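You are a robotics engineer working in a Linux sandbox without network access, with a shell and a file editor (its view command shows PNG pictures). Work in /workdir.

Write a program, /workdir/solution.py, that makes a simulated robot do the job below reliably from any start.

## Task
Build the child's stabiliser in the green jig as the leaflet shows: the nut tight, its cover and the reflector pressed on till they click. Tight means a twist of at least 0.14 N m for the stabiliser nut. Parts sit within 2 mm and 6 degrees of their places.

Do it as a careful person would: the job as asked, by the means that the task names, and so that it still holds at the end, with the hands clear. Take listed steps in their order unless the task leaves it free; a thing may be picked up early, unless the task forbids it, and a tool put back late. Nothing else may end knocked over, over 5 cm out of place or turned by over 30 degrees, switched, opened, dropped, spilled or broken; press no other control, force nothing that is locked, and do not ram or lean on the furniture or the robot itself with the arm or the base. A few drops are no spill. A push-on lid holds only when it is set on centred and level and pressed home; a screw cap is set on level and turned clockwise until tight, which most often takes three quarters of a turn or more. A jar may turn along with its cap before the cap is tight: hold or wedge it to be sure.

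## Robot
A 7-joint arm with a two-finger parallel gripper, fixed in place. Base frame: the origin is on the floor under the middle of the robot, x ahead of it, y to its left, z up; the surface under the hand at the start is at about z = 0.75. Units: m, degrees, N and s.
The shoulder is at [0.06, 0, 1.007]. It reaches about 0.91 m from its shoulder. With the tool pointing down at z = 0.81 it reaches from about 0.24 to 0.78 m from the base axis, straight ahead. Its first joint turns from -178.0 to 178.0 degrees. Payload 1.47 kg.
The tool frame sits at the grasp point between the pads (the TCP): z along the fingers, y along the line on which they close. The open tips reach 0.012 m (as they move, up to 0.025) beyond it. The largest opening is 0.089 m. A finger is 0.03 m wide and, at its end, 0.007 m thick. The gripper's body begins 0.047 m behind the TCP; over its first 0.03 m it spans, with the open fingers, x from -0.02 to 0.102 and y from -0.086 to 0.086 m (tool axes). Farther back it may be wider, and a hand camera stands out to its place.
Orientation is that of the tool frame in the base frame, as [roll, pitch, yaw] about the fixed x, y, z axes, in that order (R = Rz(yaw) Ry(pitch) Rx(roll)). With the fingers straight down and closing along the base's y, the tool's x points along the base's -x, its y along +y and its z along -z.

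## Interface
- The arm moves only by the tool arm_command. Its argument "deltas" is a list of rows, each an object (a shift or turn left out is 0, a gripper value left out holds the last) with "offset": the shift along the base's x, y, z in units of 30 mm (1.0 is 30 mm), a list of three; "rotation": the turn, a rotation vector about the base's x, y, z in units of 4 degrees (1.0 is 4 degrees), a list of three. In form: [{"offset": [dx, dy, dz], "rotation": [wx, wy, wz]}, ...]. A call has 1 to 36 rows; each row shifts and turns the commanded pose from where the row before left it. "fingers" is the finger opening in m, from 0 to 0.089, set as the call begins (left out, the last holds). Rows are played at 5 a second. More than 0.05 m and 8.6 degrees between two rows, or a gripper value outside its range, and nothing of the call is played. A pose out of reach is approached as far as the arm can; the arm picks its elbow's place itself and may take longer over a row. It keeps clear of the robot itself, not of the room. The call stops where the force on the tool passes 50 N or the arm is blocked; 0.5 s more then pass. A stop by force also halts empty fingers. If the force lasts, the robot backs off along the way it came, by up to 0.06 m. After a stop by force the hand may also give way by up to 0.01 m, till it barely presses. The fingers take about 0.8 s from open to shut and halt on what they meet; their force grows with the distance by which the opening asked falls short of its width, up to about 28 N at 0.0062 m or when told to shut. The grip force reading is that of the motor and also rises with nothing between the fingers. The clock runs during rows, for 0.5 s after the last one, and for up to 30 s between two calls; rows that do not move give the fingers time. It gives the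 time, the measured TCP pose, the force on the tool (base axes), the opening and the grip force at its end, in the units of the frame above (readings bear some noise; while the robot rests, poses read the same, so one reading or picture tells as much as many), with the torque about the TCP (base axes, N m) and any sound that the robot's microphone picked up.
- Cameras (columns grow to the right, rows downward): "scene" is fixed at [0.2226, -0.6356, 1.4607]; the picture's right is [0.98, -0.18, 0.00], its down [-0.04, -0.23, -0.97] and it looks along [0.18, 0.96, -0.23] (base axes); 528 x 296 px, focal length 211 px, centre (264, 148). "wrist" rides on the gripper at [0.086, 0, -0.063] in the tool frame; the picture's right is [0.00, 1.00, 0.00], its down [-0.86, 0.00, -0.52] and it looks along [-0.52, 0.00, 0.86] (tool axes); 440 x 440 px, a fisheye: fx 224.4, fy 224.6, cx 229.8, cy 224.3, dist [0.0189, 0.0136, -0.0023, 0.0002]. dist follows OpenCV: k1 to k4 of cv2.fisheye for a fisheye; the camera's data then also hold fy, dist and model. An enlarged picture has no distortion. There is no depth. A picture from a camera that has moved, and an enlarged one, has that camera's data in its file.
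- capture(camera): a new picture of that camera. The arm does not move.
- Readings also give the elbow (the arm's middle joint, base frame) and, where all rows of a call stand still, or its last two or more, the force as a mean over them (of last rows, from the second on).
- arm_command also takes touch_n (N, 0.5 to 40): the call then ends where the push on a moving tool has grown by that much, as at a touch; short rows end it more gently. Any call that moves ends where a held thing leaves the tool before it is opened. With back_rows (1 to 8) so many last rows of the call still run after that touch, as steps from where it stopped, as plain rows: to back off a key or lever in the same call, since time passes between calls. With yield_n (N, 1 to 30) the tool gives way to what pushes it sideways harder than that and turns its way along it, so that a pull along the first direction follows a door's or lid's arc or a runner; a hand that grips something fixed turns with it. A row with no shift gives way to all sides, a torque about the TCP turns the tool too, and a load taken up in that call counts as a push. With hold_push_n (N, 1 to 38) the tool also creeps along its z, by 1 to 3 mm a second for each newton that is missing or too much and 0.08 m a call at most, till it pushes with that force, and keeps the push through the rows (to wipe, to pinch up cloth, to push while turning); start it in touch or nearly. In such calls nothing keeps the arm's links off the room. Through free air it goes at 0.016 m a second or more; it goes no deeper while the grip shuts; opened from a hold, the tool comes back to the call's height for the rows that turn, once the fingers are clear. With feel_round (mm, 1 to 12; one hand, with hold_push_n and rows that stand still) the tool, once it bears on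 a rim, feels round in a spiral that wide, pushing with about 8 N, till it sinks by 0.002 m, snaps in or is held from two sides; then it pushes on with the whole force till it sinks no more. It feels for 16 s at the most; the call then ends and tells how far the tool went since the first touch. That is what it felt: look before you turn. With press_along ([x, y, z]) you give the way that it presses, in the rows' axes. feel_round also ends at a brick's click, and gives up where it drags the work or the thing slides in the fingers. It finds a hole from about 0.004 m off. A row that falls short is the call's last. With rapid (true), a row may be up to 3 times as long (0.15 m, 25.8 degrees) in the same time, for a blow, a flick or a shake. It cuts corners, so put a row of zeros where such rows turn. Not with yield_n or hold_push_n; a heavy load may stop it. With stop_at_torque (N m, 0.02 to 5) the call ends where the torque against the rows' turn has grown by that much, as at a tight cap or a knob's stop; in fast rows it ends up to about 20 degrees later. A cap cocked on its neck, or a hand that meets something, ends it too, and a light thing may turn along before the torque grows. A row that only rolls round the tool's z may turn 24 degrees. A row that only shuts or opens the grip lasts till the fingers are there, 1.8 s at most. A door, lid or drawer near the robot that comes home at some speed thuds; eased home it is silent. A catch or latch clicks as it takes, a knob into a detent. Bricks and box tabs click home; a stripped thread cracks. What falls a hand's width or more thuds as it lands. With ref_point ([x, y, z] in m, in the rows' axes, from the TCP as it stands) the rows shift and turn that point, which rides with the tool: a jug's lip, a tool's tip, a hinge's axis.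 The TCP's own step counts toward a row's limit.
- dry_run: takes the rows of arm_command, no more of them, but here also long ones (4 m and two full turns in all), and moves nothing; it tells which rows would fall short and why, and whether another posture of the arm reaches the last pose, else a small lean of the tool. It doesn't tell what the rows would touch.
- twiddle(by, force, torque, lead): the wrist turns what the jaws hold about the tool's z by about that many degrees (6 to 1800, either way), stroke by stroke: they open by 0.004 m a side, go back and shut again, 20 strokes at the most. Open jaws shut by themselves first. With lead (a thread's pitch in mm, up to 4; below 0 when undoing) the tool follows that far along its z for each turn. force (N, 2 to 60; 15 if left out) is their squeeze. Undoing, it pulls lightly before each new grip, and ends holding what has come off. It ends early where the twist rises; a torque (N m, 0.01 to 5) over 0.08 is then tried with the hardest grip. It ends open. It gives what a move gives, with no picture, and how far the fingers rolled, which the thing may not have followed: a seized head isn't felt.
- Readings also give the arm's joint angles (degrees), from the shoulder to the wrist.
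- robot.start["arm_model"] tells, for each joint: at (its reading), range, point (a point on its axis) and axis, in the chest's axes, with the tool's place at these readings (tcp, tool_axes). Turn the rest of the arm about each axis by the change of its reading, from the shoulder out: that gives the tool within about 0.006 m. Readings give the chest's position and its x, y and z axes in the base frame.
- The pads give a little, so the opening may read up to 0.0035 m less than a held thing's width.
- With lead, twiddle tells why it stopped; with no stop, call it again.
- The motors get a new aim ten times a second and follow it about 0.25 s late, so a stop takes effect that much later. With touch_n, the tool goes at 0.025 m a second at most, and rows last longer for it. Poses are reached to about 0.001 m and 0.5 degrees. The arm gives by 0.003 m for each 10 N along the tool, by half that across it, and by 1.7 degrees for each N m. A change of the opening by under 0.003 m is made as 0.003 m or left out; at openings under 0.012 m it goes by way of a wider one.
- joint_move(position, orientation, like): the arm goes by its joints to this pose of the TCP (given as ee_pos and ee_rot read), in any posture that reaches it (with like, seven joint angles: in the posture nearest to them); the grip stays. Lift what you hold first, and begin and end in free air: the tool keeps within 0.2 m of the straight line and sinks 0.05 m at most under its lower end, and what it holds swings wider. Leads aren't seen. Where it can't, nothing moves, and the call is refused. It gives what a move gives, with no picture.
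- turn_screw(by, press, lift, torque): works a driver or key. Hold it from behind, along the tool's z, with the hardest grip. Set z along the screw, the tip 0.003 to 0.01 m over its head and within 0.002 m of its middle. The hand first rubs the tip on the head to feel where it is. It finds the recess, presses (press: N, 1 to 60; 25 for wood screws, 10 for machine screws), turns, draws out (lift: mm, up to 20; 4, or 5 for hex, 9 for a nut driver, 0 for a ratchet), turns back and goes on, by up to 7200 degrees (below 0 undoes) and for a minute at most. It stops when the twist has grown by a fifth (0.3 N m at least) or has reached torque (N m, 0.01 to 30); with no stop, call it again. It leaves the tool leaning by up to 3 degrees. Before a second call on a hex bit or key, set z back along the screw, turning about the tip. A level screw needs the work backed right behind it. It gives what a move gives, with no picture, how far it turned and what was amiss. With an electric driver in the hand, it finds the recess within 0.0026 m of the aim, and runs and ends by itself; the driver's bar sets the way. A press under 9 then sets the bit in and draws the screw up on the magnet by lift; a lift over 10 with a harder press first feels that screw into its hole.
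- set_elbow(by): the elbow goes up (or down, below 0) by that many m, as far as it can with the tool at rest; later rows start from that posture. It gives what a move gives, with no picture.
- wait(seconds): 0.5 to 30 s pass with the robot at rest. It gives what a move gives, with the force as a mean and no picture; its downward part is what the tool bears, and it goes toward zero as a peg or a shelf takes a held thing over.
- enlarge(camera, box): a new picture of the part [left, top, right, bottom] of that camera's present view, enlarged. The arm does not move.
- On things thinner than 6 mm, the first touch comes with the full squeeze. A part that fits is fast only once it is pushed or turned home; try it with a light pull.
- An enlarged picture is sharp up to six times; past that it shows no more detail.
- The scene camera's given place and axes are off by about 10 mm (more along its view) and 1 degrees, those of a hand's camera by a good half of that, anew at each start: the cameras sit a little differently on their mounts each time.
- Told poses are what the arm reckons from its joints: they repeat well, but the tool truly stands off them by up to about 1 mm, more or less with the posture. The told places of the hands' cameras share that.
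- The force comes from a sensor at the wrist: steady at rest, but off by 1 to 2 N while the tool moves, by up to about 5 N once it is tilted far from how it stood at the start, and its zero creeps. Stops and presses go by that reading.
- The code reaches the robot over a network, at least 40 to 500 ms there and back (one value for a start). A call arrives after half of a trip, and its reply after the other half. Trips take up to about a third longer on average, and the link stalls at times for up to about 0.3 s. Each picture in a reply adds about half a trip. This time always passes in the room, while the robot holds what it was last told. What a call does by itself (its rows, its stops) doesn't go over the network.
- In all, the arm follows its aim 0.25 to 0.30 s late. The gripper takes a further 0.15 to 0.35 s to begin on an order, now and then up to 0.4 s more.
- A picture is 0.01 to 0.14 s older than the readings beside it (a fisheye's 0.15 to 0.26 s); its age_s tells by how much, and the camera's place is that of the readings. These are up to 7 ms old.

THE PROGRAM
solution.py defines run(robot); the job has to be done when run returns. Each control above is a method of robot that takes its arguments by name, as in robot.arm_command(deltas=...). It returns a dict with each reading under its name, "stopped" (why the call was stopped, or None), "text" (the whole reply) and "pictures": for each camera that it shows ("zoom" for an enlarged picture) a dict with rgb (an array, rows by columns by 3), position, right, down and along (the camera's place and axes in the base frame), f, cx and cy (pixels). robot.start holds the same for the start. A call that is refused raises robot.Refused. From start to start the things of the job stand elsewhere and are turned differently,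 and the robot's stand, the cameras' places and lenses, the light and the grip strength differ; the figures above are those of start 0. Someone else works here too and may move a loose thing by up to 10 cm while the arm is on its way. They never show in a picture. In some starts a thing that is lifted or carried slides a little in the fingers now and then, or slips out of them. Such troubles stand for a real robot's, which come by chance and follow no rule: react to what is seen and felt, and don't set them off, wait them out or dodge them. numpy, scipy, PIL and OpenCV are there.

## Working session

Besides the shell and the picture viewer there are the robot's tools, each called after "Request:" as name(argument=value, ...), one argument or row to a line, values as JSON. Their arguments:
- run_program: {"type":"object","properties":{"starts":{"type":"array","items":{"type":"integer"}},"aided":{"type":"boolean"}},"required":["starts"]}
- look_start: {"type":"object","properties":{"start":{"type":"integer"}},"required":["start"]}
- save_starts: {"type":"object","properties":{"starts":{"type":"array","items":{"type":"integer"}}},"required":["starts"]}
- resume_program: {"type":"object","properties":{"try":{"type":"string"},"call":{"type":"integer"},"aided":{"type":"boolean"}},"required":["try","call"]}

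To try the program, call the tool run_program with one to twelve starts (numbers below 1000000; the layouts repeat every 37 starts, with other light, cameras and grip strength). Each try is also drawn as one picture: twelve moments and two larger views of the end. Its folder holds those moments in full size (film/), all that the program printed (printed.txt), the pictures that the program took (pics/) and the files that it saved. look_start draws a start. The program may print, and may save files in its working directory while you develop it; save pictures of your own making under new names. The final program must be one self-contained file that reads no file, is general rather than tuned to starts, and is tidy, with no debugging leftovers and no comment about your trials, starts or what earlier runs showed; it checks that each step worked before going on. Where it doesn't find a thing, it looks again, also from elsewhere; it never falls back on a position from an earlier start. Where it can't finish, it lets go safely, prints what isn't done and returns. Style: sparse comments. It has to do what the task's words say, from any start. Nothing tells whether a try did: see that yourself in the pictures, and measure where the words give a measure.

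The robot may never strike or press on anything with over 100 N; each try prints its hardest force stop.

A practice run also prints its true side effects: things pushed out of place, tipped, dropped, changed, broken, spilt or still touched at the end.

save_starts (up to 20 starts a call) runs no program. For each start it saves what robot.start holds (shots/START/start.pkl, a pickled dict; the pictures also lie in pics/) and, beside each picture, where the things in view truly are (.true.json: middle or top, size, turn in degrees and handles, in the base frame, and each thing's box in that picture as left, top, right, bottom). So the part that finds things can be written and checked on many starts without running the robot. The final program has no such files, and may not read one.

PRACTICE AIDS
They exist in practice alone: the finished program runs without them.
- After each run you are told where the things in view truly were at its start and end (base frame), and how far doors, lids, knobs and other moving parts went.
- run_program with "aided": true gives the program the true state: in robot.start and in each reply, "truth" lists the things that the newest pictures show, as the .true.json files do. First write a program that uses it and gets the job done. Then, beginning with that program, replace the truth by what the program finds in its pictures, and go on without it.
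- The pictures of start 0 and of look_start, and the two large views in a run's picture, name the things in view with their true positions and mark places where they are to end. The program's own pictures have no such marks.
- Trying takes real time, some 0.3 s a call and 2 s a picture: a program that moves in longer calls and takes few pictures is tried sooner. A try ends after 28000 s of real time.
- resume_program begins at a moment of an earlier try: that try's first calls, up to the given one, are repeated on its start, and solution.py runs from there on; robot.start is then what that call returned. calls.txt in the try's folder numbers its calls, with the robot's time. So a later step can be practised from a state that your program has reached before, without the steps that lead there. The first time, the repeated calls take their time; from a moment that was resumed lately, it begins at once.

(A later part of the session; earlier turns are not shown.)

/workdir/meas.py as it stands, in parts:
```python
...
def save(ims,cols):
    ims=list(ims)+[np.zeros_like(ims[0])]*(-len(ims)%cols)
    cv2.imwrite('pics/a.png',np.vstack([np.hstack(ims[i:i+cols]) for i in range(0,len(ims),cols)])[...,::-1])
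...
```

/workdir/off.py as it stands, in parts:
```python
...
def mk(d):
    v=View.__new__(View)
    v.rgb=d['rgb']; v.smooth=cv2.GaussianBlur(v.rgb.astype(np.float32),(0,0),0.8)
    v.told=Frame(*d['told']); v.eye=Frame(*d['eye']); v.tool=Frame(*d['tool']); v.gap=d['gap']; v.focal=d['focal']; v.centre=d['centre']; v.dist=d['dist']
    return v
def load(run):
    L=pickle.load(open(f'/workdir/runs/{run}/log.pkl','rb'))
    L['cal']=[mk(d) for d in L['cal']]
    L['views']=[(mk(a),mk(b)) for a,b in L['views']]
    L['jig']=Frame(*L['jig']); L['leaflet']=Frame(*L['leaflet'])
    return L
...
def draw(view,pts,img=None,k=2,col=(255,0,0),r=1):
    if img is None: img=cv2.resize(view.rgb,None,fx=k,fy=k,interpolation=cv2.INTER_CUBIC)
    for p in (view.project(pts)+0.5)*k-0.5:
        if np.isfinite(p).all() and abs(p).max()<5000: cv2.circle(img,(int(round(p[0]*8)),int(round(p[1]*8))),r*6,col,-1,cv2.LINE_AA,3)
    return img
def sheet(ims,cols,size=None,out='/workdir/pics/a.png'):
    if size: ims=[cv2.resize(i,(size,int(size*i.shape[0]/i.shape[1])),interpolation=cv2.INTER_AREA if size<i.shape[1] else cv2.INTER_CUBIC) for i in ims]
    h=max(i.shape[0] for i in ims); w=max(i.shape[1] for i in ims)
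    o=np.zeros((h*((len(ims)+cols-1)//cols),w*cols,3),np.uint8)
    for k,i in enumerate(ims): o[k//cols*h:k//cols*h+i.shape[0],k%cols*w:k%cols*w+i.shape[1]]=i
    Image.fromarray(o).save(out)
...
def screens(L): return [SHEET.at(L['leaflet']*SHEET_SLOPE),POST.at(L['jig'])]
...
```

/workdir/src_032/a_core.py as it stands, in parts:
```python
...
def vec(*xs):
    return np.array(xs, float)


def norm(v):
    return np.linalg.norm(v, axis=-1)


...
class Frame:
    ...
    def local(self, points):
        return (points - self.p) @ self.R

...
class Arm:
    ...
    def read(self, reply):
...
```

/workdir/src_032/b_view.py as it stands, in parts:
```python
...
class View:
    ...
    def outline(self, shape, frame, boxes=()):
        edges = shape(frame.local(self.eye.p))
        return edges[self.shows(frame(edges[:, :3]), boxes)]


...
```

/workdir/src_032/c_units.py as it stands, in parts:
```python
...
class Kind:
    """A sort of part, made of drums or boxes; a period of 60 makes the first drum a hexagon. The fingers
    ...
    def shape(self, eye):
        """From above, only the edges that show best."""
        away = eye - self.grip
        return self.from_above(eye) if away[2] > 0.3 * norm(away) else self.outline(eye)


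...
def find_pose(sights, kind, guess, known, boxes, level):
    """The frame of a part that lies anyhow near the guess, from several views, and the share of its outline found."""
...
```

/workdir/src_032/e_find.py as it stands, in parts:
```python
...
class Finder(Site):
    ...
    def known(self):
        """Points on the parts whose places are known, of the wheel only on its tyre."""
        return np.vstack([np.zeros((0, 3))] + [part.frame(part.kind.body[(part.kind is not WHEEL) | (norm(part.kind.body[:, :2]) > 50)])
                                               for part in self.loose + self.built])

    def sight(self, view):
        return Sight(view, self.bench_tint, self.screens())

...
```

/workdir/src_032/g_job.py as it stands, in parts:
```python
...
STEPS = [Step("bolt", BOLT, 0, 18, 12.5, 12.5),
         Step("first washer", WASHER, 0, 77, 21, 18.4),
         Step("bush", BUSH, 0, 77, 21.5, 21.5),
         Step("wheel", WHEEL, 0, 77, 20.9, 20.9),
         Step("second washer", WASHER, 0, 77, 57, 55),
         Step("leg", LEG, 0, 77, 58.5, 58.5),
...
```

Request:
run_program(
  starts=[37,39,40,43,44,46,47,48,51,52,54,56],
  aided=true,
)

```text
start 37: the program ran to its end; ended at 656 s after 303 calls; force stops 0; side effects: stab cover on the floor; picture: runs/033_start37/film.png
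truly, at the start (base frame, m): stabiliser axle bolt middle [0.354, 0.504, 0.782], turned -68.0 degrees; brass wheel bush middle [0.424, 0.278, 0.767], turned -174.0 degrees; pink stabiliser wheel middle [0.371, 0.655, 0.766], turned -114.0 degrees; white stabiliser leg middle [0.699, 0.15, 0.79], turned -46.0 degrees; stabiliser nut middle [0.267, 0.482, 0.754], turned 152.0 degrees; black nut cover middle [0.393, 0.458, 0.759], turned -144.0 degrees; round orange reflector middle [0.473, 0.3, 0.765], turned 63.0 degrees
truly, at the end (base frame, m): stabiliser axle bolt middle [0.46, 0.347, 0.794], turned -45.0 degrees; brass wheel bush middle [0.459, 0.347, 0.788], turned -139.0 degrees; pink stabiliser wheel middle [0.459, 0.347, 0.788], turned -99.0 degrees; stabiliser washer middle [0.536, 0.32, 0.757], turned -179.0 degrees; white stabiliser leg middle [0.722, 0.185, 0.765], turned -38.0 degrees; stabiliser washer middle [0.498, 0.235, 0.751], turned -171.0 degrees; stabiliser nut middle [0.419, 0.415, 0.759], turned 67.0 degrees; round orange reflector middle [0.324, 0.365, 0.757], turned 49.0 degrees; stabiliser leaflet middle [0.625, 0.426, 0.883], turned -44.0 degrees; washer peg board middle [0.608, 0.104, 0.762], turned -44.0 degrees; leg rest middle [0.691, 0.149, 0.778], turned -42.0 degrees; reflector rest middle [0.778, 0.184, 0.756], turned -45.0 degrees

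start 39: the program ran to its end; ended at 523 s after 263 calls; force stops 0; side effects: none; picture: runs/033_start39/film.png
truly, at the start (base frame, m): stabiliser axle bolt middle [0.325, 0.552, 0.782], turned -26.0 degrees; stabiliser washer middle [0.579, 0.141, 0.771], turned -53.0 degrees; brass wheel bush middle [0.378, 0.607, 0.767], turned 52.0 degrees; pink stabiliser wheel middle [0.244, 0.706, 0.766], turned 43.0 degrees; stabiliser washer middle [0.606, 0.105, 0.771], turned -53.0 degrees; white stabiliser leg middle [0.677, 0.168, 0.79], turned -55.0 degrees; stabiliser washer middle [0.633, 0.069, 0.771], turned -53.0 degrees; stabiliser nut middle [0.318, 0.487, 0.754], turned 50.0 degrees; black nut cover middle [0.421, 0.274, 0.759], turned 119.0 degrees; stabiliser leaflet middle [0.592, 0.464, 0.883], turned -45.0 degrees; washer peg board middle [0.606, 0.105, 0.762], turned -53.0 degrees; leg rest middle [0.674, 0.173, 0.778], turned -55.0 degrees; reflector rest middle [0.742, 0.219, 0.756], turned -45.0 degrees
truly, at the end (base frame, m): stabiliser axle bolt middle [0.424, 0.382, 0.794], turned 15.0 degrees; brass wheel bush middle [0.424, 0.382, 0.788], turned 57.0 degrees; pink stabiliser wheel middle [0.425, 0.382, 0.788], turned 47.0 degrees; stabiliser washer middle [0.603, 0.127, 0.761], turned -122.0 degrees; white stabiliser leg middle [0.576, 0.206, 0.767], turned -48.0 degrees; stabiliser nut middle [0.362, 0.497, 0.754], turned -157.0 degrees; black nut cover middle [0.541, 0.23, 0.759], turned -144.0 degrees; round orange reflector middle [0.55, 0.316, 0.757], turned -131.0 degrees; washer peg board middle [0.605, 0.104, 0.762], turned -51.0 degrees; stabiliser leaflet middle [0.592, 0.464, 0.883], turned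 -45.0 degrees; leg rest middle [0.674, 0.173, 0.778], turned -55.0 degrees; reflector rest middle [0.742, 0.219, 0.756], turned -45.0 degrees

start 40: the program ran to its end; ended at 666 s after 274 calls; force stops 0; side effects: stab washer on the floor; picture: runs/033_start40/film.png
truly, at the start (base frame, m): stabiliser axle bolt middle [0.051, 0.67, 0.782], turned -110.0 degrees; stabiliser washer middle [0.442, 0.255, 0.771], turned -62.0 degrees; brass wheel bush middle [0.333, 0.47, 0.767], turned -19.0 degrees; pink stabiliser wheel middle [0.18, 0.765, 0.766], turned 166.0 degrees; stabiliser washer middle [0.463, 0.215, 0.771], turned -62.0 degrees; white stabiliser leg middle [0.544, 0.252, 0.79], turned -45.0 degrees; stabiliser washer middle [0.484, 0.175, 0.771], turned -62.0 degrees; stabiliser nut middle [0.242, 0.517, 0.754], turned -164.0 degrees; black nut cover middle [0.162, 0.525, 0.759], turned -88.0 degrees; stabiliser leaflet middle [0.45, 0.535, 0.883], turned -45.0 degrees; washer peg board middle [0.463, 0.215, 0.762], turned -62.0 degrees; leg rest middle [0.54, 0.256, 0.778], turned -45.0 degrees; reflector rest middle [0.601, 0.29, 0.756], turned -45.0 degrees
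truly, at the end (base frame, m): stabiliser axle bolt middle [0.283, 0.453, 0.795], turned -105.0 degrees; brass wheel bush middle [0.329, 0.493, 0.757], turned 6.0 degrees; pink stabiliser wheel middle [0.211, 0.506, 0.776], turned 165.0 degrees; stabiliser washer middle [0.372, 0.314, 0.757], turned 154.0 degrees; white stabiliser leg middle [0.53, 0.261, 0.79], turned -44.0 degrees; stabiliser washer middle [0.228, 0.116, 0.001], turned 95.0 degrees; stabiliser nut middle [0.242, 0.517, 0.754], turned -164.0 degrees; black nut cover middle [0.229, 0.477, 0.76], turned 63.0 degrees; round orange reflector middle [0.384, 0.433, 0.757], turned -177.0 degrees; washer peg board middle [0.463, 0.215, 0.762], turned -62.0 degrees; stabiliser leaflet middle [0.45, 0.535, 0.883], turned -45.0 degrees; leg rest middle [0.54, 0.256, 0.778], turned -45.0 degrees; reflector rest middle [0.601, 0.29, 0.756], turned -45.0 degrees

start 43: the program ran to its end; ended at 723 s after 297 calls; force stops 0; side effects: stab washer on the floor; picture: runs/033_start43/film.png
truly, at the start (base frame, m): stabiliser axle bolt middle [0.606, -0.261, 0.782], turned 149.0 degrees; stabiliser washer middle [0.198, -0.604, 0.771], turned -132.0 degrees; brass wheel bush middle [0.479, -0.402, 0.767], turned -105.0 degrees; pink stabiliser wheel middle [0.7, -0.353, 0.766], turned -78.0 degrees; stabiliser washer middle [0.168, -0.638, 0.771], turned -132.0 degrees; white stabiliser leg middle [0.213, -0.713, 0.79], turned -137.0 degrees; stabiliser washer middle [0.138, -0.671, 0.771], turned -132.0 degrees; stabiliser nut middle [0.293, -0.507, 0.754], turned -4.0 degrees; black nut cover middle [0.373, -0.564, 0.759], turned 36.0 degrees; round orange reflector middle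 [0.237, -0.547, 0.757], turned -101.0 degrees; stabiliser leaflet middle [0.5, -0.627, 0.883], turned -135.0 degrees
truly, at the end (base frame, m): stabiliser axle bolt middle [0.418, -0.46, 0.794], turned 165.0 degrees; pink stabiliser wheel middle [0.417, -0.459, 0.788], turned -62.0 degrees; stabiliser washer middle [0.418, -0.459, 0.807], turned -98.0 degrees; white stabiliser leg middle [0.283, -0.622, 0.765], turned -160.0 degrees; stabiliser washer middle [0.109, -0.31, 0.001], turned -35.0 degrees; stabiliser nut middle [0.394, -0.471, 0.788], turned -144.0 degrees; black nut cover middle [0.536, -0.412, 0.759], turned 102.0 degrees; round orange reflector middle [0.28, -0.476, 0.757], turned -153.0 degrees; washer peg board middle [0.168, -0.638, 0.762], turned -132.0 degrees; stabiliser leaflet middle [0.5, -0.627, 0.883], turned -135.0 degrees; leg rest middle [0.217, -0.709, 0.778], turned -137.0 degrees; reflector rest middle [0.255, -0.778, 0.756], turned -135.0 degrees

start 44: the program ran to its end; ended at 572 s after 284 calls; force stops 0; side effects: none; picture: runs/033_start44/film.png
truly, at the start (base frame, m): stabiliser axle bolt middle [0.473, 0.285, 0.782], turned -65.0 degrees; brass wheel bush middle [0.431, 0.325, 0.767], turned -60.0 degrees; pink stabiliser wheel middle [0.225, 0.644, 0.766], turned -155.0 degrees; white stabiliser leg middle [0.707, 0.205, 0.79], turned -49.0 degrees; stabiliser nut middle [0.343, 0.517, 0.754], turned 164.0 degrees; black nut cover middle [0.395, 0.533, 0.759], turned 15.0 degrees; round orange reflector middle [0.52, 0.342, 0.765], turned 111.0 degrees
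truly, at the end (base frame, m): stabiliser axle bolt middle [0.46, 0.417, 0.794], turned -45.0 degrees; pink stabiliser wheel middle [0.46, 0.417, 0.788], turned -159.0 degrees; stabiliser washer middle [0.459, 0.417, 0.807], turned -10.0 degrees; white stabiliser leg middle [0.643, 0.266, 0.767], turned -55.0 degrees; stabiliser washer middle [0.702, 0.289, 0.761], turned 110.0 degrees; black nut cover middle [0.448, 0.464, 0.801], turned 51.0 degrees; round orange reflector middle [0.361, 0.42, 0.757], turned 180.0 degrees; stabiliser leaflet middle [0.634, 0.486, 0.883], turned -44.0 degrees; washer peg board middle [0.612, 0.183, 0.762], turned -37.0 degrees; leg rest middle [0.703, 0.209, 0.778], turned -49.0 degrees; reflector rest middle [0.778, 0.254, 0.756], turned -45.0 degrees

start 46: the program ran to its end; ended at 621 s after 286 calls; force stops 0; side effects: none; picture: runs/033_start46/film.png
truly, at the start (base frame, m): stabiliser axle bolt middle [0.291, 0.756, 0.782], turned 48.0 degrees; stabiliser washer middle [0.376, 0.258, 0.771], turned -37.0 degrees; brass wheel bush middle [0.205, 0.535, 0.767], turned 127.0 degrees; pink stabiliser wheel middle [0.09, 0.636, 0.766], turned -61.0 degrees; stabiliser washer middle [0.412, 0.231, 0.771], turned -37.0 degrees; white stabiliser leg middle [0.499, 0.267, 0.79], turned -45.0 degrees; stabiliser nut middle [0.244, 0.723, 0.754], turned 144.0 degrees; black nut cover middle [0.132, 0.49, 0.759], turned 134.0 degrees; round orange reflector middle [0.613, 0.207, 0.757], turned -177.0 degrees; stabiliser leaflet middle [0.447, 0.517, 0.883], turned -47.0 degrees
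truly, at the end (base frame, m): stabiliser axle bolt middle [0.283, 0.452, 0.795], turned 75.0 degrees; stabiliser washer middle [0.368, 0.46, 0.76], turned -21.0 degrees; brass wheel bush middle [0.25, 0.49, 0.763], turned 171.0 degrees; pink stabiliser wheel middle [0.158, 0.571, 0.766], turned -70.0 degrees; stabiliser washer middle [0.342, 0.39, 0.759], turned 20.0 degrees; white stabiliser leg middle [0.503, 0.262, 0.79], turned -46.0 degrees; black nut cover middle [0.126, 0.507, 0.763], turned -102.0 degrees; round orange reflector middle [0.47, 0.314, 0.78], turned -163.0 degrees; stabiliser leaflet middle [0.447, 0.517, 0.883], turned -47.0 degrees; washer peg board middle [0.413, 0.231, 0.762], turned -37.0 degrees; leg rest middle [0.495, 0.271, 0.778], turned -45.0 degrees

start 47: the program ran to its end; ended at 581 s after 295 calls; force stops 0; side effects: stab cover on the floor; picture: runs/033_start47/film.png
truly, at the start (base frame, m): stabiliser axle bolt middle [0.287, 0.442, 0.782], turned 172.0 degrees; brass wheel bush middle [0.248, 0.457, 0.767], turned -39.0 degrees; pink stabiliser wheel middle [0.176, 0.68, 0.766], turned -43.0 degrees; white stabiliser leg middle [0.601, 0.188, 0.79], turned -44.0 degrees; stabiliser nut middle [0.365, 0.251, 0.754], turned 36.0 degrees; black nut cover middle [0.214, 0.489, 0.759], turned 52.0 degrees; round orange reflector middle [0.45, 0.197, 0.757], turned 147.0 degrees
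truly, at the end (base frame, m): stabiliser axle bolt middle [0.354, 0.382, 0.795], turned -164.0 degrees; stabiliser washer middle [0.505, 0.183, 0.757], turned -20.0 degrees; brass wheel bush middle [0.285, 0.449, 0.757], turned -131.0 degrees; pink stabiliser wheel middle [0.237, 0.551, 0.766], turned -40.0 degrees; stabiliser washer middle [0.401, 0.345, 0.759], turned 146.0 degrees; white stabiliser leg middle [0.528, 0.224, 0.771], turned -28.0 degrees; stabiliser washer middle [0.535, 0.195, 0.758], turned 81.0 degrees; stabiliser nut middle [0.365, 0.271, 0.754], turned 43.0 degrees; round orange reflector middle [0.477, 0.167, 0.757], turned -57.0 degrees; stabiliser leaflet middle [0.524, 0.464, 0.883], turned -45.0 degrees; washer peg board middle [0.553, 0.122, 0.762], turned -55.0 degrees; leg rest middle [0.596, 0.193, 0.778], turned -44.0 degrees; reflector rest middle [0.672, 0.219, 0.756], turned -45.0 degrees

start 48: the program ran to its end; ended at 645 s after 305 calls; force stops 0; side effects: stab cover on the floor; picture: runs/033_start48/film.png
truly, at the start (base frame, m): stabiliser axle bolt middle [0.339, 0.402, 0.782], turned 161.0 degrees; brass wheel bush middle [0.284, 0.628, 0.767], turned -109.0 degrees; pink stabiliser wheel middle [0.223, 0.74, 0.766], turned 98.0 degrees; white stabiliser leg middle [0.638, 0.207, 0.79], turned -47.0 degrees; stabiliser nut middle [0.223, 0.455, 0.754], turned -178.0 degrees; black nut cover middle [0.378, 0.343, 0.759], turned -98.0 degrees; round orange reflector middle [0.791, 0.288, 0.757], turned 91.0 degrees
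truly, at the end (base frame, m): stabiliser axle bolt middle [0.389, 0.417, 0.795], turned -165.0 degrees; stabiliser washer middle [0.389, 0.417, 0.77], turned -15.0 degrees; brass wheel bush middle [0.389, 0.417, 0.788], turned -103.0 degrees; pink stabiliser wheel middle [0.33, 0.465, 0.766], turned -46.0 degrees; stabiliser washer middle [0.595, 0.138, 0.771], turned -31.0 degrees; white stabiliser leg middle [0.555, 0.263, 0.767], turned -75.0 degrees; stabiliser washer middle [0.536, 0.221, 0.751], turned -14.0 degrees; stabiliser nut middle [0.294, 0.467, 0.754], turned 178.0 degrees; stabiliser leaflet middle [0.539, 0.505, 0.883], turned -45.0 degrees; leg rest middle [0.634, 0.212, 0.778], turned -47.0 degrees; washer peg board middle [0.595, 0.138, 0.762], turned -42.0 degrees; reflector rest middle [0.707, 0.254, 0.756], turned -45.0 degrees; hand brush middle [0.813, 0.177, 0.789], turned 50.0 degrees

start 51: the program ran to its end; ended at 637 s after 310 calls; force stops 0; side effects: none; picture: runs/033_start51/film.png
truly, at the start (base frame, m): stabiliser axle bolt middle [0.269, 0.616, 0.782], turned 112.0 degrees; stabiliser washer middle [0.535, 0.277, 0.771], turned -56.0 degrees; brass wheel bush middle [0.316, 0.518, 0.767], turned -143.0 degrees; pink stabiliser wheel middle [0.252, 0.788, 0.766], turned -37.0 degrees; stabiliser washer middle [0.56, 0.24, 0.771], turned -56.0 degrees; white stabiliser leg middle [0.6, 0.302, 0.79], turned -46.0 degrees; stabiliser washer middle [0.585, 0.202, 0.771], turned -56.0 degrees; stabiliser nut middle [0.348, 0.432, 0.754], turned 13.0 degrees; black nut cover middle [0.318, 0.706, 0.759], turned 66.0 degrees; round orange reflector middle [0.441, 0.446, 0.765], turned -63.0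 degrees; washer peg board middle [0.56, 0.24, 0.762], turned -56.0 degrees; leg rest middle [0.596, 0.307, 0.778], turned -46.0 degrees; stabiliser leaflet middle [0.549, 0.559, 0.883], turned -44.0 degrees; reflector rest middle [0.707, 0.325, 0.756], turned -45.0 degrees
truly, at the end (base frame, m): stabiliser axle bolt middle [0.389, 0.488, 0.794], turned 135.0 degrees; pink stabiliser wheel middle [0.388, 0.489, 0.788], turned -12.0 degrees; stabiliser washer middle [0.389, 0.488, 0.807], turned -20.0 degrees; white stabiliser leg middle [0.462, 0.416, 0.826], turned -46.0 degrees; stabiliser washer middle [0.559, 0.26, 0.761], turned -172.0 degrees; stabiliser nut middle [0.254, 0.543, 0.754], turned 45.0 degrees; black nut cover middle [0.266, 0.604, 0.759], turned 54.0 degrees; round orange reflector middle [0.414, 0.475, 0.792], turned 126.0 degrees; stabiliser leaflet middle [0.549, 0.559, 0.883], turned -44.0 degrees; washer peg board middle [0.56, 0.24, 0.762], turned -56.0 degrees; leg rest middle [0.596, 0.307, 0.778], turned -46.0 degrees; reflector rest middle [0.707, 0.325, 0.756], turned -45.0 degrees

start 52: the program ran to its end; ended at 648 s after 258 calls; force stops 0; side effects: none; picture: runs/033_start52/film.png
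truly, at the start (base frame, m): stabiliser axle bolt middle [0.029, 0.728, 0.782], turned -115.0 degrees; stabiliser washer middle [0.426, 0.283, 0.771], turned -39.0 degrees; brass wheel bush middle [0.349, 0.517, 0.767], turned 84.0 degrees; pink stabiliser wheel middle [0.229, 0.796, 0.766], turned -52.0 degrees; stabiliser washer middle [0.461, 0.255, 0.771], turned -39.0 degrees; white stabiliser leg middle [0.545, 0.279, 0.79], turned -47.0 degrees; stabiliser washer middle [0.496, 0.227, 0.771], turned -39.0 degrees; stabiliser nut middle [0.209, 0.627, 0.754], turned -29.0 degrees; black nut cover middle [0.156, 0.554, 0.759], turned -76.0 degrees; round orange reflector middle [0.683, 0.397, 0.757], turned -4.0 degrees; washer peg board middle [0.461, 0.255, 0.762], turned -39.0 degrees; leg rest middle [0.541, 0.283, 0.778], turned -47.0 degrees; stabiliser leaflet middle [0.486, 0.57, 0.883], turned -45.0 degrees; reflector rest middle [0.636, 0.325, 0.756], turned -45.0 degrees
truly, at the end (base frame, m): stabiliser axle bolt middle [0.318, 0.488, 0.795], turned -105.0 degrees; stabiliser washer middle [0.318, 0.487, 0.77], turned -24.0 degrees; brass wheel bush middle [0.318, 0.487, 0.788], turned 9.0 degrees; pink stabiliser wheel middle [0.286, 0.842, 0.766], turned -52.0 degrees; stabiliser washer middle [0.271, 0.451, 0.751], turned -177.0 degrees; white stabiliser leg middle [0.481, 0.34, 0.766], turned -71.0 degrees; stabiliser washer middle [0.495, 0.227, 0.771], turned -51.0 degrees; stabiliser nut middle [0.257, 0.533, 0.754], turned -115.0 degrees; black nut cover middle [0.282, 0.622, 0.761], turned 83.0 degrees; round orange reflector middle [0.306, 0.6, 0.762], turned 135.0 degrees; washer peg board middle [0.461, 0.255, 0.762], turned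 -39.0 degrees; stabiliser leaflet middle [0.486, 0.57, 0.883], turned -45.0 degrees; leg rest middle [0.543, 0.281, 0.778], turned -47.0 degrees; reflector rest middle [0.636, 0.325, 0.756], turned -45.0 degrees

start 54: the program ran to its end; ended at 622 s after 287 calls; force stops 0; side effects: stab cover on the floor; picture: runs/033_start54/film.png
truly, at the start (base frame, m): stabiliser axle bolt middle [0.366, 0.345, 0.782], turned -172.0 degrees; stabiliser washer middle [0.566, 0.135, 0.771], turned -37.0 degrees; brass wheel bush middle [0.243, 0.451, 0.767], turned -71.0 degrees; pink stabiliser wheel middle [0.246, 0.662, 0.766], turned -174.0 degrees; stabiliser washer middle [0.602, 0.108, 0.771], turned -37.0 degrees; white stabiliser leg middle [0.669, 0.156, 0.79], turned -48.0 degrees; stabiliser washer middle [0.638, 0.081, 0.771], turned -37.0 degrees; stabiliser nut middle [0.312, 0.498, 0.754], turned -132.0 degrees; black nut cover middle [0.34, 0.411, 0.759], turned 74.0 degrees; round orange reflector middle [0.479, 0.218, 0.757], turned 11.0 degrees; washer peg board middle [0.602, 0.108, 0.762], turned -37.0 degrees
truly, at the end (base frame, m): stabiliser axle bolt middle [0.424, 0.382, 0.795], turned -165.0 degrees; stabiliser washer middle [0.424, 0.381, 0.77], turned -9.0 degrees; brass wheel bush middle [0.424, 0.381, 0.788], turned -66.0 degrees; pink stabiliser wheel middle [0.249, 0.556, 0.763], turned -117.0 degrees; stabiliser washer middle [0.6, 0.109, 0.774], turned -39.0 degrees; white stabiliser leg middle [0.659, 0.233, 0.762], turned -33.0 degrees; stabiliser washer middle [0.486, 0.248, 0.751], turned 45.0 degrees; stabiliser nut middle [0.4, 0.465, 0.754], turned 5.0 degrees; black nut cover middle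 [-0.181, 0.269, 0.013], turned -93.0 degrees; round orange reflector middle [0.397, 0.291, 0.757], turned -120.0 degrees; stabiliser leaflet middle [0.589, 0.458, 0.883], turned -46.0 degrees; washer peg board middle [0.602, 0.108, 0.762], turned -37.0 degrees; leg rest middle [0.665, 0.161, 0.778], turned -48.0 degrees; reflector rest middle [0.743, 0.219, 0.756], turned -45.0 degrees; hand brush middle [0.849, 0.141, 0.789], turned 50.0 degrees

start 56: the program ran to its end; ended at 552 s after 285 calls; force stops 0; side effects: stab washer on the floor; picture: runs/033_start56/film.png
truly, at the start (base frame, m): stabiliser axle bolt middle [0.407, 0.557, 0.782], turned 22.0 degrees; brass wheel bush middle [0.329, 0.5, 0.767], turned -134.0 degrees; pink stabiliser wheel middle [0.403, 0.738, 0.766], turned 131.0 degrees; white stabiliser leg middle [0.717, 0.282, 0.79], turned -46.0 degrees; stabiliser nut middle [0.508, 0.366, 0.754], turned 51.0 degrees; black nut cover middle [0.403, 0.491, 0.759], turned -71.0 degrees; hub lock nut middle [-0.12, 0.651, 0.754], turned 45.0 degrees; green axle spacer middle [-0.18, 0.612, 0.754], turned 45.0 degrees
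truly, at the end (base frame, m): stabiliser axle bolt middle [0.495, 0.453, 0.795], turned 15.0 degrees; stabiliser washer middle [0.495, 0.453, 0.77], turned -21.0 degrees; brass wheel bush middle [0.494, 0.453, 0.788], turned -118.0 degrees; pink stabiliser wheel middle [0.389, 0.718, 0.766], turned 128.0 degrees; stabiliser washer middle [0.379, 0.211, 0.001], turned -84.0 degrees; white stabiliser leg middle [0.718, 0.28, 0.79], turned -47.0 degrees; stabiliser washer middle [0.643, 0.273, 0.751], turned 176.0 degrees; stabiliser nut middle [0.519, 0.355, 0.754], turned -114.0 degrees; black nut cover middle [0.426, 0.523, 0.759], turned 93.0 degrees; washer peg board middle [0.623, 0.228, 0.762], turned -37.0 degrees; stabiliser leaflet middle [0.662, 0.535, 0.883], turned -45.0 degrees; leg rest middle [0.713, 0.286, 0.778], turned -46.0 degrees; reflector rest middle [0.813, 0.29, 0.756], turned -45.0 degrees; hand brush middle [0.919, 0.212, 0.789], turned 50.0 degrees
```

```bash
cd /workdir && for k in washer cover reflector nut bush leg wheel bolt; do echo "== $k"; for r in runs/033_*; do grep -E "DROP|LIES|not seen|skip|left the tool" $r/log.txt | sed 's/  */ /g; s/\[ /[/g; s/ \]/]/g; s/\. / /g; s/\.\]/]/g' | awk -v k=$k '/DROP/{if(d)print d; d=""; if($2==k)d=$3" "$4" "$5; next} /LIES/{if(d){print d" -> "$3" "$4" "$5" t"$7; d=""}; next} /not seen/{if(d){print d" -> GONE"; d=""}} END{if(d)print d}'; done | tr '\n' ';'; echo; done; grep -hE "skip|left the tool" runs/033_*/log.txt | cut -c1-120
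```

```text
== washer
[170 -59 115] -> [107 -52 1] t180;[93 -56 79] -> [74 35 7] t153;[184 -61 100] -> [163 39 6] t23;[286 -61 88] -> [306 -54 11] t180;[244 -40 79] -> [198 -276 -749] t180;[196 -28 118] -> [161 -34 7] t151;[155 -17 134] -> [566 52 12] t90;[231 -33 110] -> [112 -324 -749] t0;[207 -34 115] -> [262 80 10] t60;[115 -57 115] -> [86 -2 9] t180;[294 -59 100] -> [295 -23 1] t180;[129 -62 85] -> [55 65 10] t128;[48 -7 112] -> [60 7 9] t180;[234 -33 76] -> [254 8 12] t90;[282 -36 65] -> [248 -35 7] t30;[344 -52 44] -> [343 -52 21] t0;[271 -35 96] -> [243 -35 1] t0;[274 -51 50] -> [282 -41 11] t180;[311 -58 45] -> [310 -59 20] t0;[19 -50 94] -> [-7 -59 0] t180;[320 -69 44] -> [317 -69 24] t25;[249 -43 61] -> [138 -51 1] t180;[96 -56 109] -> [89 -254 -749] t180;[222 -48 84] -> [232 -23 1] t180;
== cover
[-31 8 133] -> [451 -115 -737] t90;[21 -22 132] -> [189 -25 9] t180;[-59 -15 88] -> [-61 -21 9] t180;[-125 18 61] -> [-117 50 9] t180;[-55 16 86] -> [-46 12 50] t0;[-103 -63 54] -> [-150 -73 13] t90;[-104 -18 76] -> [335 -875 -737] t90;[-50 -14 125] -> [236 -107 -737] t90;[-187 -2 50] -> [-169 -5 9] t0;[-80 -34 63] -> [-120 69 10] t153;[-53 -26 91] -> [-236 -85 9] t180;[-66 -27 57] -> [-98 1 9] t180;
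== reflector
[-74 -28 84] -> [-108 -83 7] t180;[93 4 144] -> [85 59 7] t180;[92 -56 84] -> [109 -85 7] t180;[-83 -48 92] -> [-75 -66 6] t180;[234 31 84] -> [230 34 30] t48;[199 -65 48] -> [240 -66 7] t180;[321 -4 99] -> [297 -12 7] t180;[24 1 107] -> [26 1 46] t135;[146 5 152] -> GONE;[43 -41 87] -> [45 -83 7] t180;[352 157 121] -> [300 155 7] t180;
== nut
[-115 -20 67] -> [-76 20 9] t90;[-83 -1 84] -> [-126 37 4] t0;[44 -24 98] -> [25 -8 38] t180;[-60 -4 98] -> GONE;[-218 165 90] -> [-167 182 4] t0;[94 -80 60] -> [87 -71 4] t0;[-57 -35 95] -> [-111 -39 4] t0;[-135 -45 48] -> [-134 -57 4] t0;[-70 9 94] -> [-75 -11 3] t180;[-63 1 104] -> [-76 42 4] t0;[17 -12 121] -> [86 -53 4] t0;
== bush
[23 48 59] -> [4 62 7] t90;[-48 1 109] -> [-50 3 13] t69;[-31 -5 121] -> [-95 -2 7] t90;
== leg
[292 28 112] -> [301 70 15] t20;[257 20 153] -> [231 -17 17] t90;[327 43 62] -> [310 39 40] t0;[257 25 133] -> [210 20 15] t20;[259 19 133] -> [236 22 16] t16;[284 22 64] -> [290 21 40] t0;[202 21 170] -> [235 11 21] t90;[267 21 122] -> [227 8 17] t15;[114 4 161] -> [103 1 76] t5;[260 10 138] -> [220 11 15] t17;[269 9 140] -> [272 61 12] t162;[278 36 67] -> [280 35 40] t0;
== wheel
[-118 -0 112] -> [-89 -11 26] t10;[-180 -5 52] -> [-172 -5 16] t0;[-205 52 107] -> [-201 37 16] t0;[-57 -1 137] -> [-75 -8 16] t180;[-39 8 138] -> [-247 0 13] t180;[-266 118 52] -> [-262 113 16] t0;
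== bolt

  skip reflector the reflector is not where it seemed to be
  skip nut the nut is no longer where it was
  skip wheel the wheel is not where it seemed to be
```

```bash
cd /workdir && cat > ev.py <<'E'
exec(open('/workdir/off.py').read())
import os
from multiprocessing import Pool
cv2.setNumThreads(1)
def un(x):
    if isinstance(x,list): return [un(v) for v in x]
    if isinstance(x,tuple) and x and isinstance(x[0],str):
        if x[0]=='K': return globals()[x[1].upper()]
        if x[0]=='F': return Kind(x[1],[],None,0,0,(0,0,0),0,x[2])
        if x[0]=='S': return [s for s in STEPS if s.name==x[1]][0]
        if x[0]=='D': return {un(a):un(b) for a,b in x[1]}
        if x[0]=='O':
            o=object.__new__(globals()[x[1]]); vars(o).update({k:un(v) for k,v in x[2].items()}); return o
    return x
def sample(f):
    d=pickle.load(open(f,'rb')); s=un(d['job']); s.camera.arm=s.arm
    for k,v in dict(false_finds=[]).items():
        if not hasattr(s,k): setattr(s,k,v)
    return d,s,globals()[d['kind'].upper()],[mk(v) for v in d['views']]
def one(f):
    d,s,kind,views=sample(f); t=d['truth']; c=vec(*t['centre'])*1e3; t0=time.process_time()
    name=f.split('/')[-2][:3]+'_'+f.split('/')[-2].split('start')[1]+'_'+f[-6:-4]
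    if len(views)<2: return name,kind.name,None
    sights=[s.sight(v) for v in views]
    F,sup=s.pose_of(kind,sights,d['guess']) if hasattr(s,'pose_of') else find_pose(sights,kind,d['guess'],s.known(),s.screens(),s.level)
    ims=[draw(v,F(v.outline(kind.outline,F)[::2,:3]),k=1) if F else v.rgb for v in views]
    cv2.imwrite(f'/workdir/pics/ev/{name}.jpg',np.hstack(ims)[...,::-1])
    if F is None: return name,kind.name,(999,999,0,t['tilt'],0,0,s.jig.local(c))
    tl=t['tilt']; dl=abs(F.lean-tl)
    if kind.two_way: dl=min(dl,abs(180-F.lean-tl))
    return name,kind.name,(norm(F(kind.middle)-c),dl,sup,tl,F.lean,time.process_time()-t0,s.jig.local(c))
if __name__=='__main__':
    os.makedirs('/workdir/pics/ev',exist_ok=True)
    fs=sorted(glob.glob('/workdir/runs/*/d[0-9][0-9].pkl'))
    if len(sys.argv)>1: fs=[f for f in fs if any(a in (f.split('/')[-2][:3]+'_'+f.split('/')[-2].split('start')[1]+'_'+f[-6:-4]) or a==pickle.load(open(f,'rb'))['kind'] for a in sys.argv[1:])]
    with Pool(2) as p: R=p.map(one,fs,1)
    good={}
    for n,k,r in sorted(R,key=lambda r:r[1]):
        if r is None: continue
        ok=r[0]<3.5 and r[1]<9
        good.setdefault(k,[]).append((ok,r[2],r[5]))
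        if not ok: print(n,k,'err %.1f dl %.0f sup %.2f true %.0f est %.0f'%r[:5],r[6].round())
    for k,v in good.items(): print(k,sum(x[0] for x in v),'/',len(v),'sup',np.round(sorted(x[1] for x in v if x[0]),2)[:6],'cpu %.1f'%max(x[2] for x in v))
E
cat > me.py <<'E'
import sys,cv2,numpy as np
from PIL import Image
size=int(sys.argv[1]); ims=[]
for n in sys.argv[2:]:
    im=np.array(Image.open(f'/workdir/pics/ev/{n}.jpg'))
    for k in range(im.shape[1]//im.shape[0]):
        t=cv2.resize(im[:,k*im.shape[0]:(k+1)*im.shape[0]],(size,size),interpolation=cv2.INTER_AREA); cv2.putText(t,n,(3,14),0,0.45,(0,255,255),1); ims.append(t)
c=min(len(ims),1320//size); o=np.zeros((size*((len(ims)+c-1)//c),size*c,3),np.uint8)
for k,i in enumerate(ims): o[k//c*size:k//c*size+size,k%c*size:k%c*size+size]=i
Image.fromarray(o).save('/workdir/pics/a.png')
E
time python3 ev.py
```

```text
033_37_02 cover err 999.0 dl 999 sup 0.00 true 90 est 0 [ 451. -115. -737.]
033_48_05 cover err 999.0 dl 999 sup 0.00 true 90 est 0 [ 236. -107. -737.]
033_37_05 leg err 18.9 dl 79 sup 0.30 true 20 est 99 [301.  70.  15.]
033_47_09 leg err 6.7 dl 15 sup 0.44 true 90 est 105 [235.  11.  21.]
033_43_05 nut err 31.7 dl 89 sup 0.33 true 180 est 89 [25. -8. 38.]
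033_48_02 nut err 24.3 dl 67 sup 0.31 true 0 est 67 [-111.  -39.    4.]
033_46_03 reflector err 21.6 dl 103 sup 0.31 true 48 est 151 [230.  34.  30.]
033_39_03 washer err 12.8 dl 66 sup 0.37 true 23 est 89 [163.  39.   6.]
033_40_02 washer err 999.0 dl 999 sup 0.00 true 180 est 0 [ 198. -276. -749.]
033_43_04 washer err 999.0 dl 999 sup 0.00 true 0 est 0 [ 112. -324. -749.]
033_46_04 washer err 999.0 dl 999 sup 0.00 true 180 est 0 [295. -23.   1.]
033_48_07 washer err 50.2 dl 89 sup 0.36 true 0 est 89 [243. -35.   1.]
033_56_02 washer err 999.0 dl 999 sup 0.00 true 180 est 0 [  89. -254. -749.]
033_48_06 wheel err 8.4 dl 179 sup 0.44 true 180 est 1 [-75.  -8.  16.]
033_54_06 wheel err 8.1 dl 178 sup 0.39 true 180 est 2 [-247.    0.   13.]
bush 3 / 3 sup [0.76 0.81 0.82] cpu 9.5
cover 9 / 11 sup [0.49 0.52 0.54 0.57 0.61 0.61] cpu 14.1
leg 10 / 12 sup [0.53 0.56 0.58 0.58 0.59 0.6 ] cpu 36.9
nut 7 / 9 sup [0.62 0.69 0.71 0.72 0.77 0.83] cpu 11.7
reflector 9 / 10 sup [0.67 0.72 0.76 0.77 0.79 0.8 ] cpu 9.4
washer 16 / 22 sup [0.51 0.6  0.61 0.63 0.63 0.65] cpu 9.2
wheel 4 / 6 sup [0.43 0.47 0.47 0.51] cpu 15.1
real	7m26.014s
user	14m13.053s
sys	0m17.459s
```

```bash
cd /workdir && python3 me.py 220 033_37_05 033_47_09 033_43_05 033_48_02 033_46_03 033_39_03 033_46_04 033_48_07 033_48_06 033_54_06
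```

```text
(no output)
```

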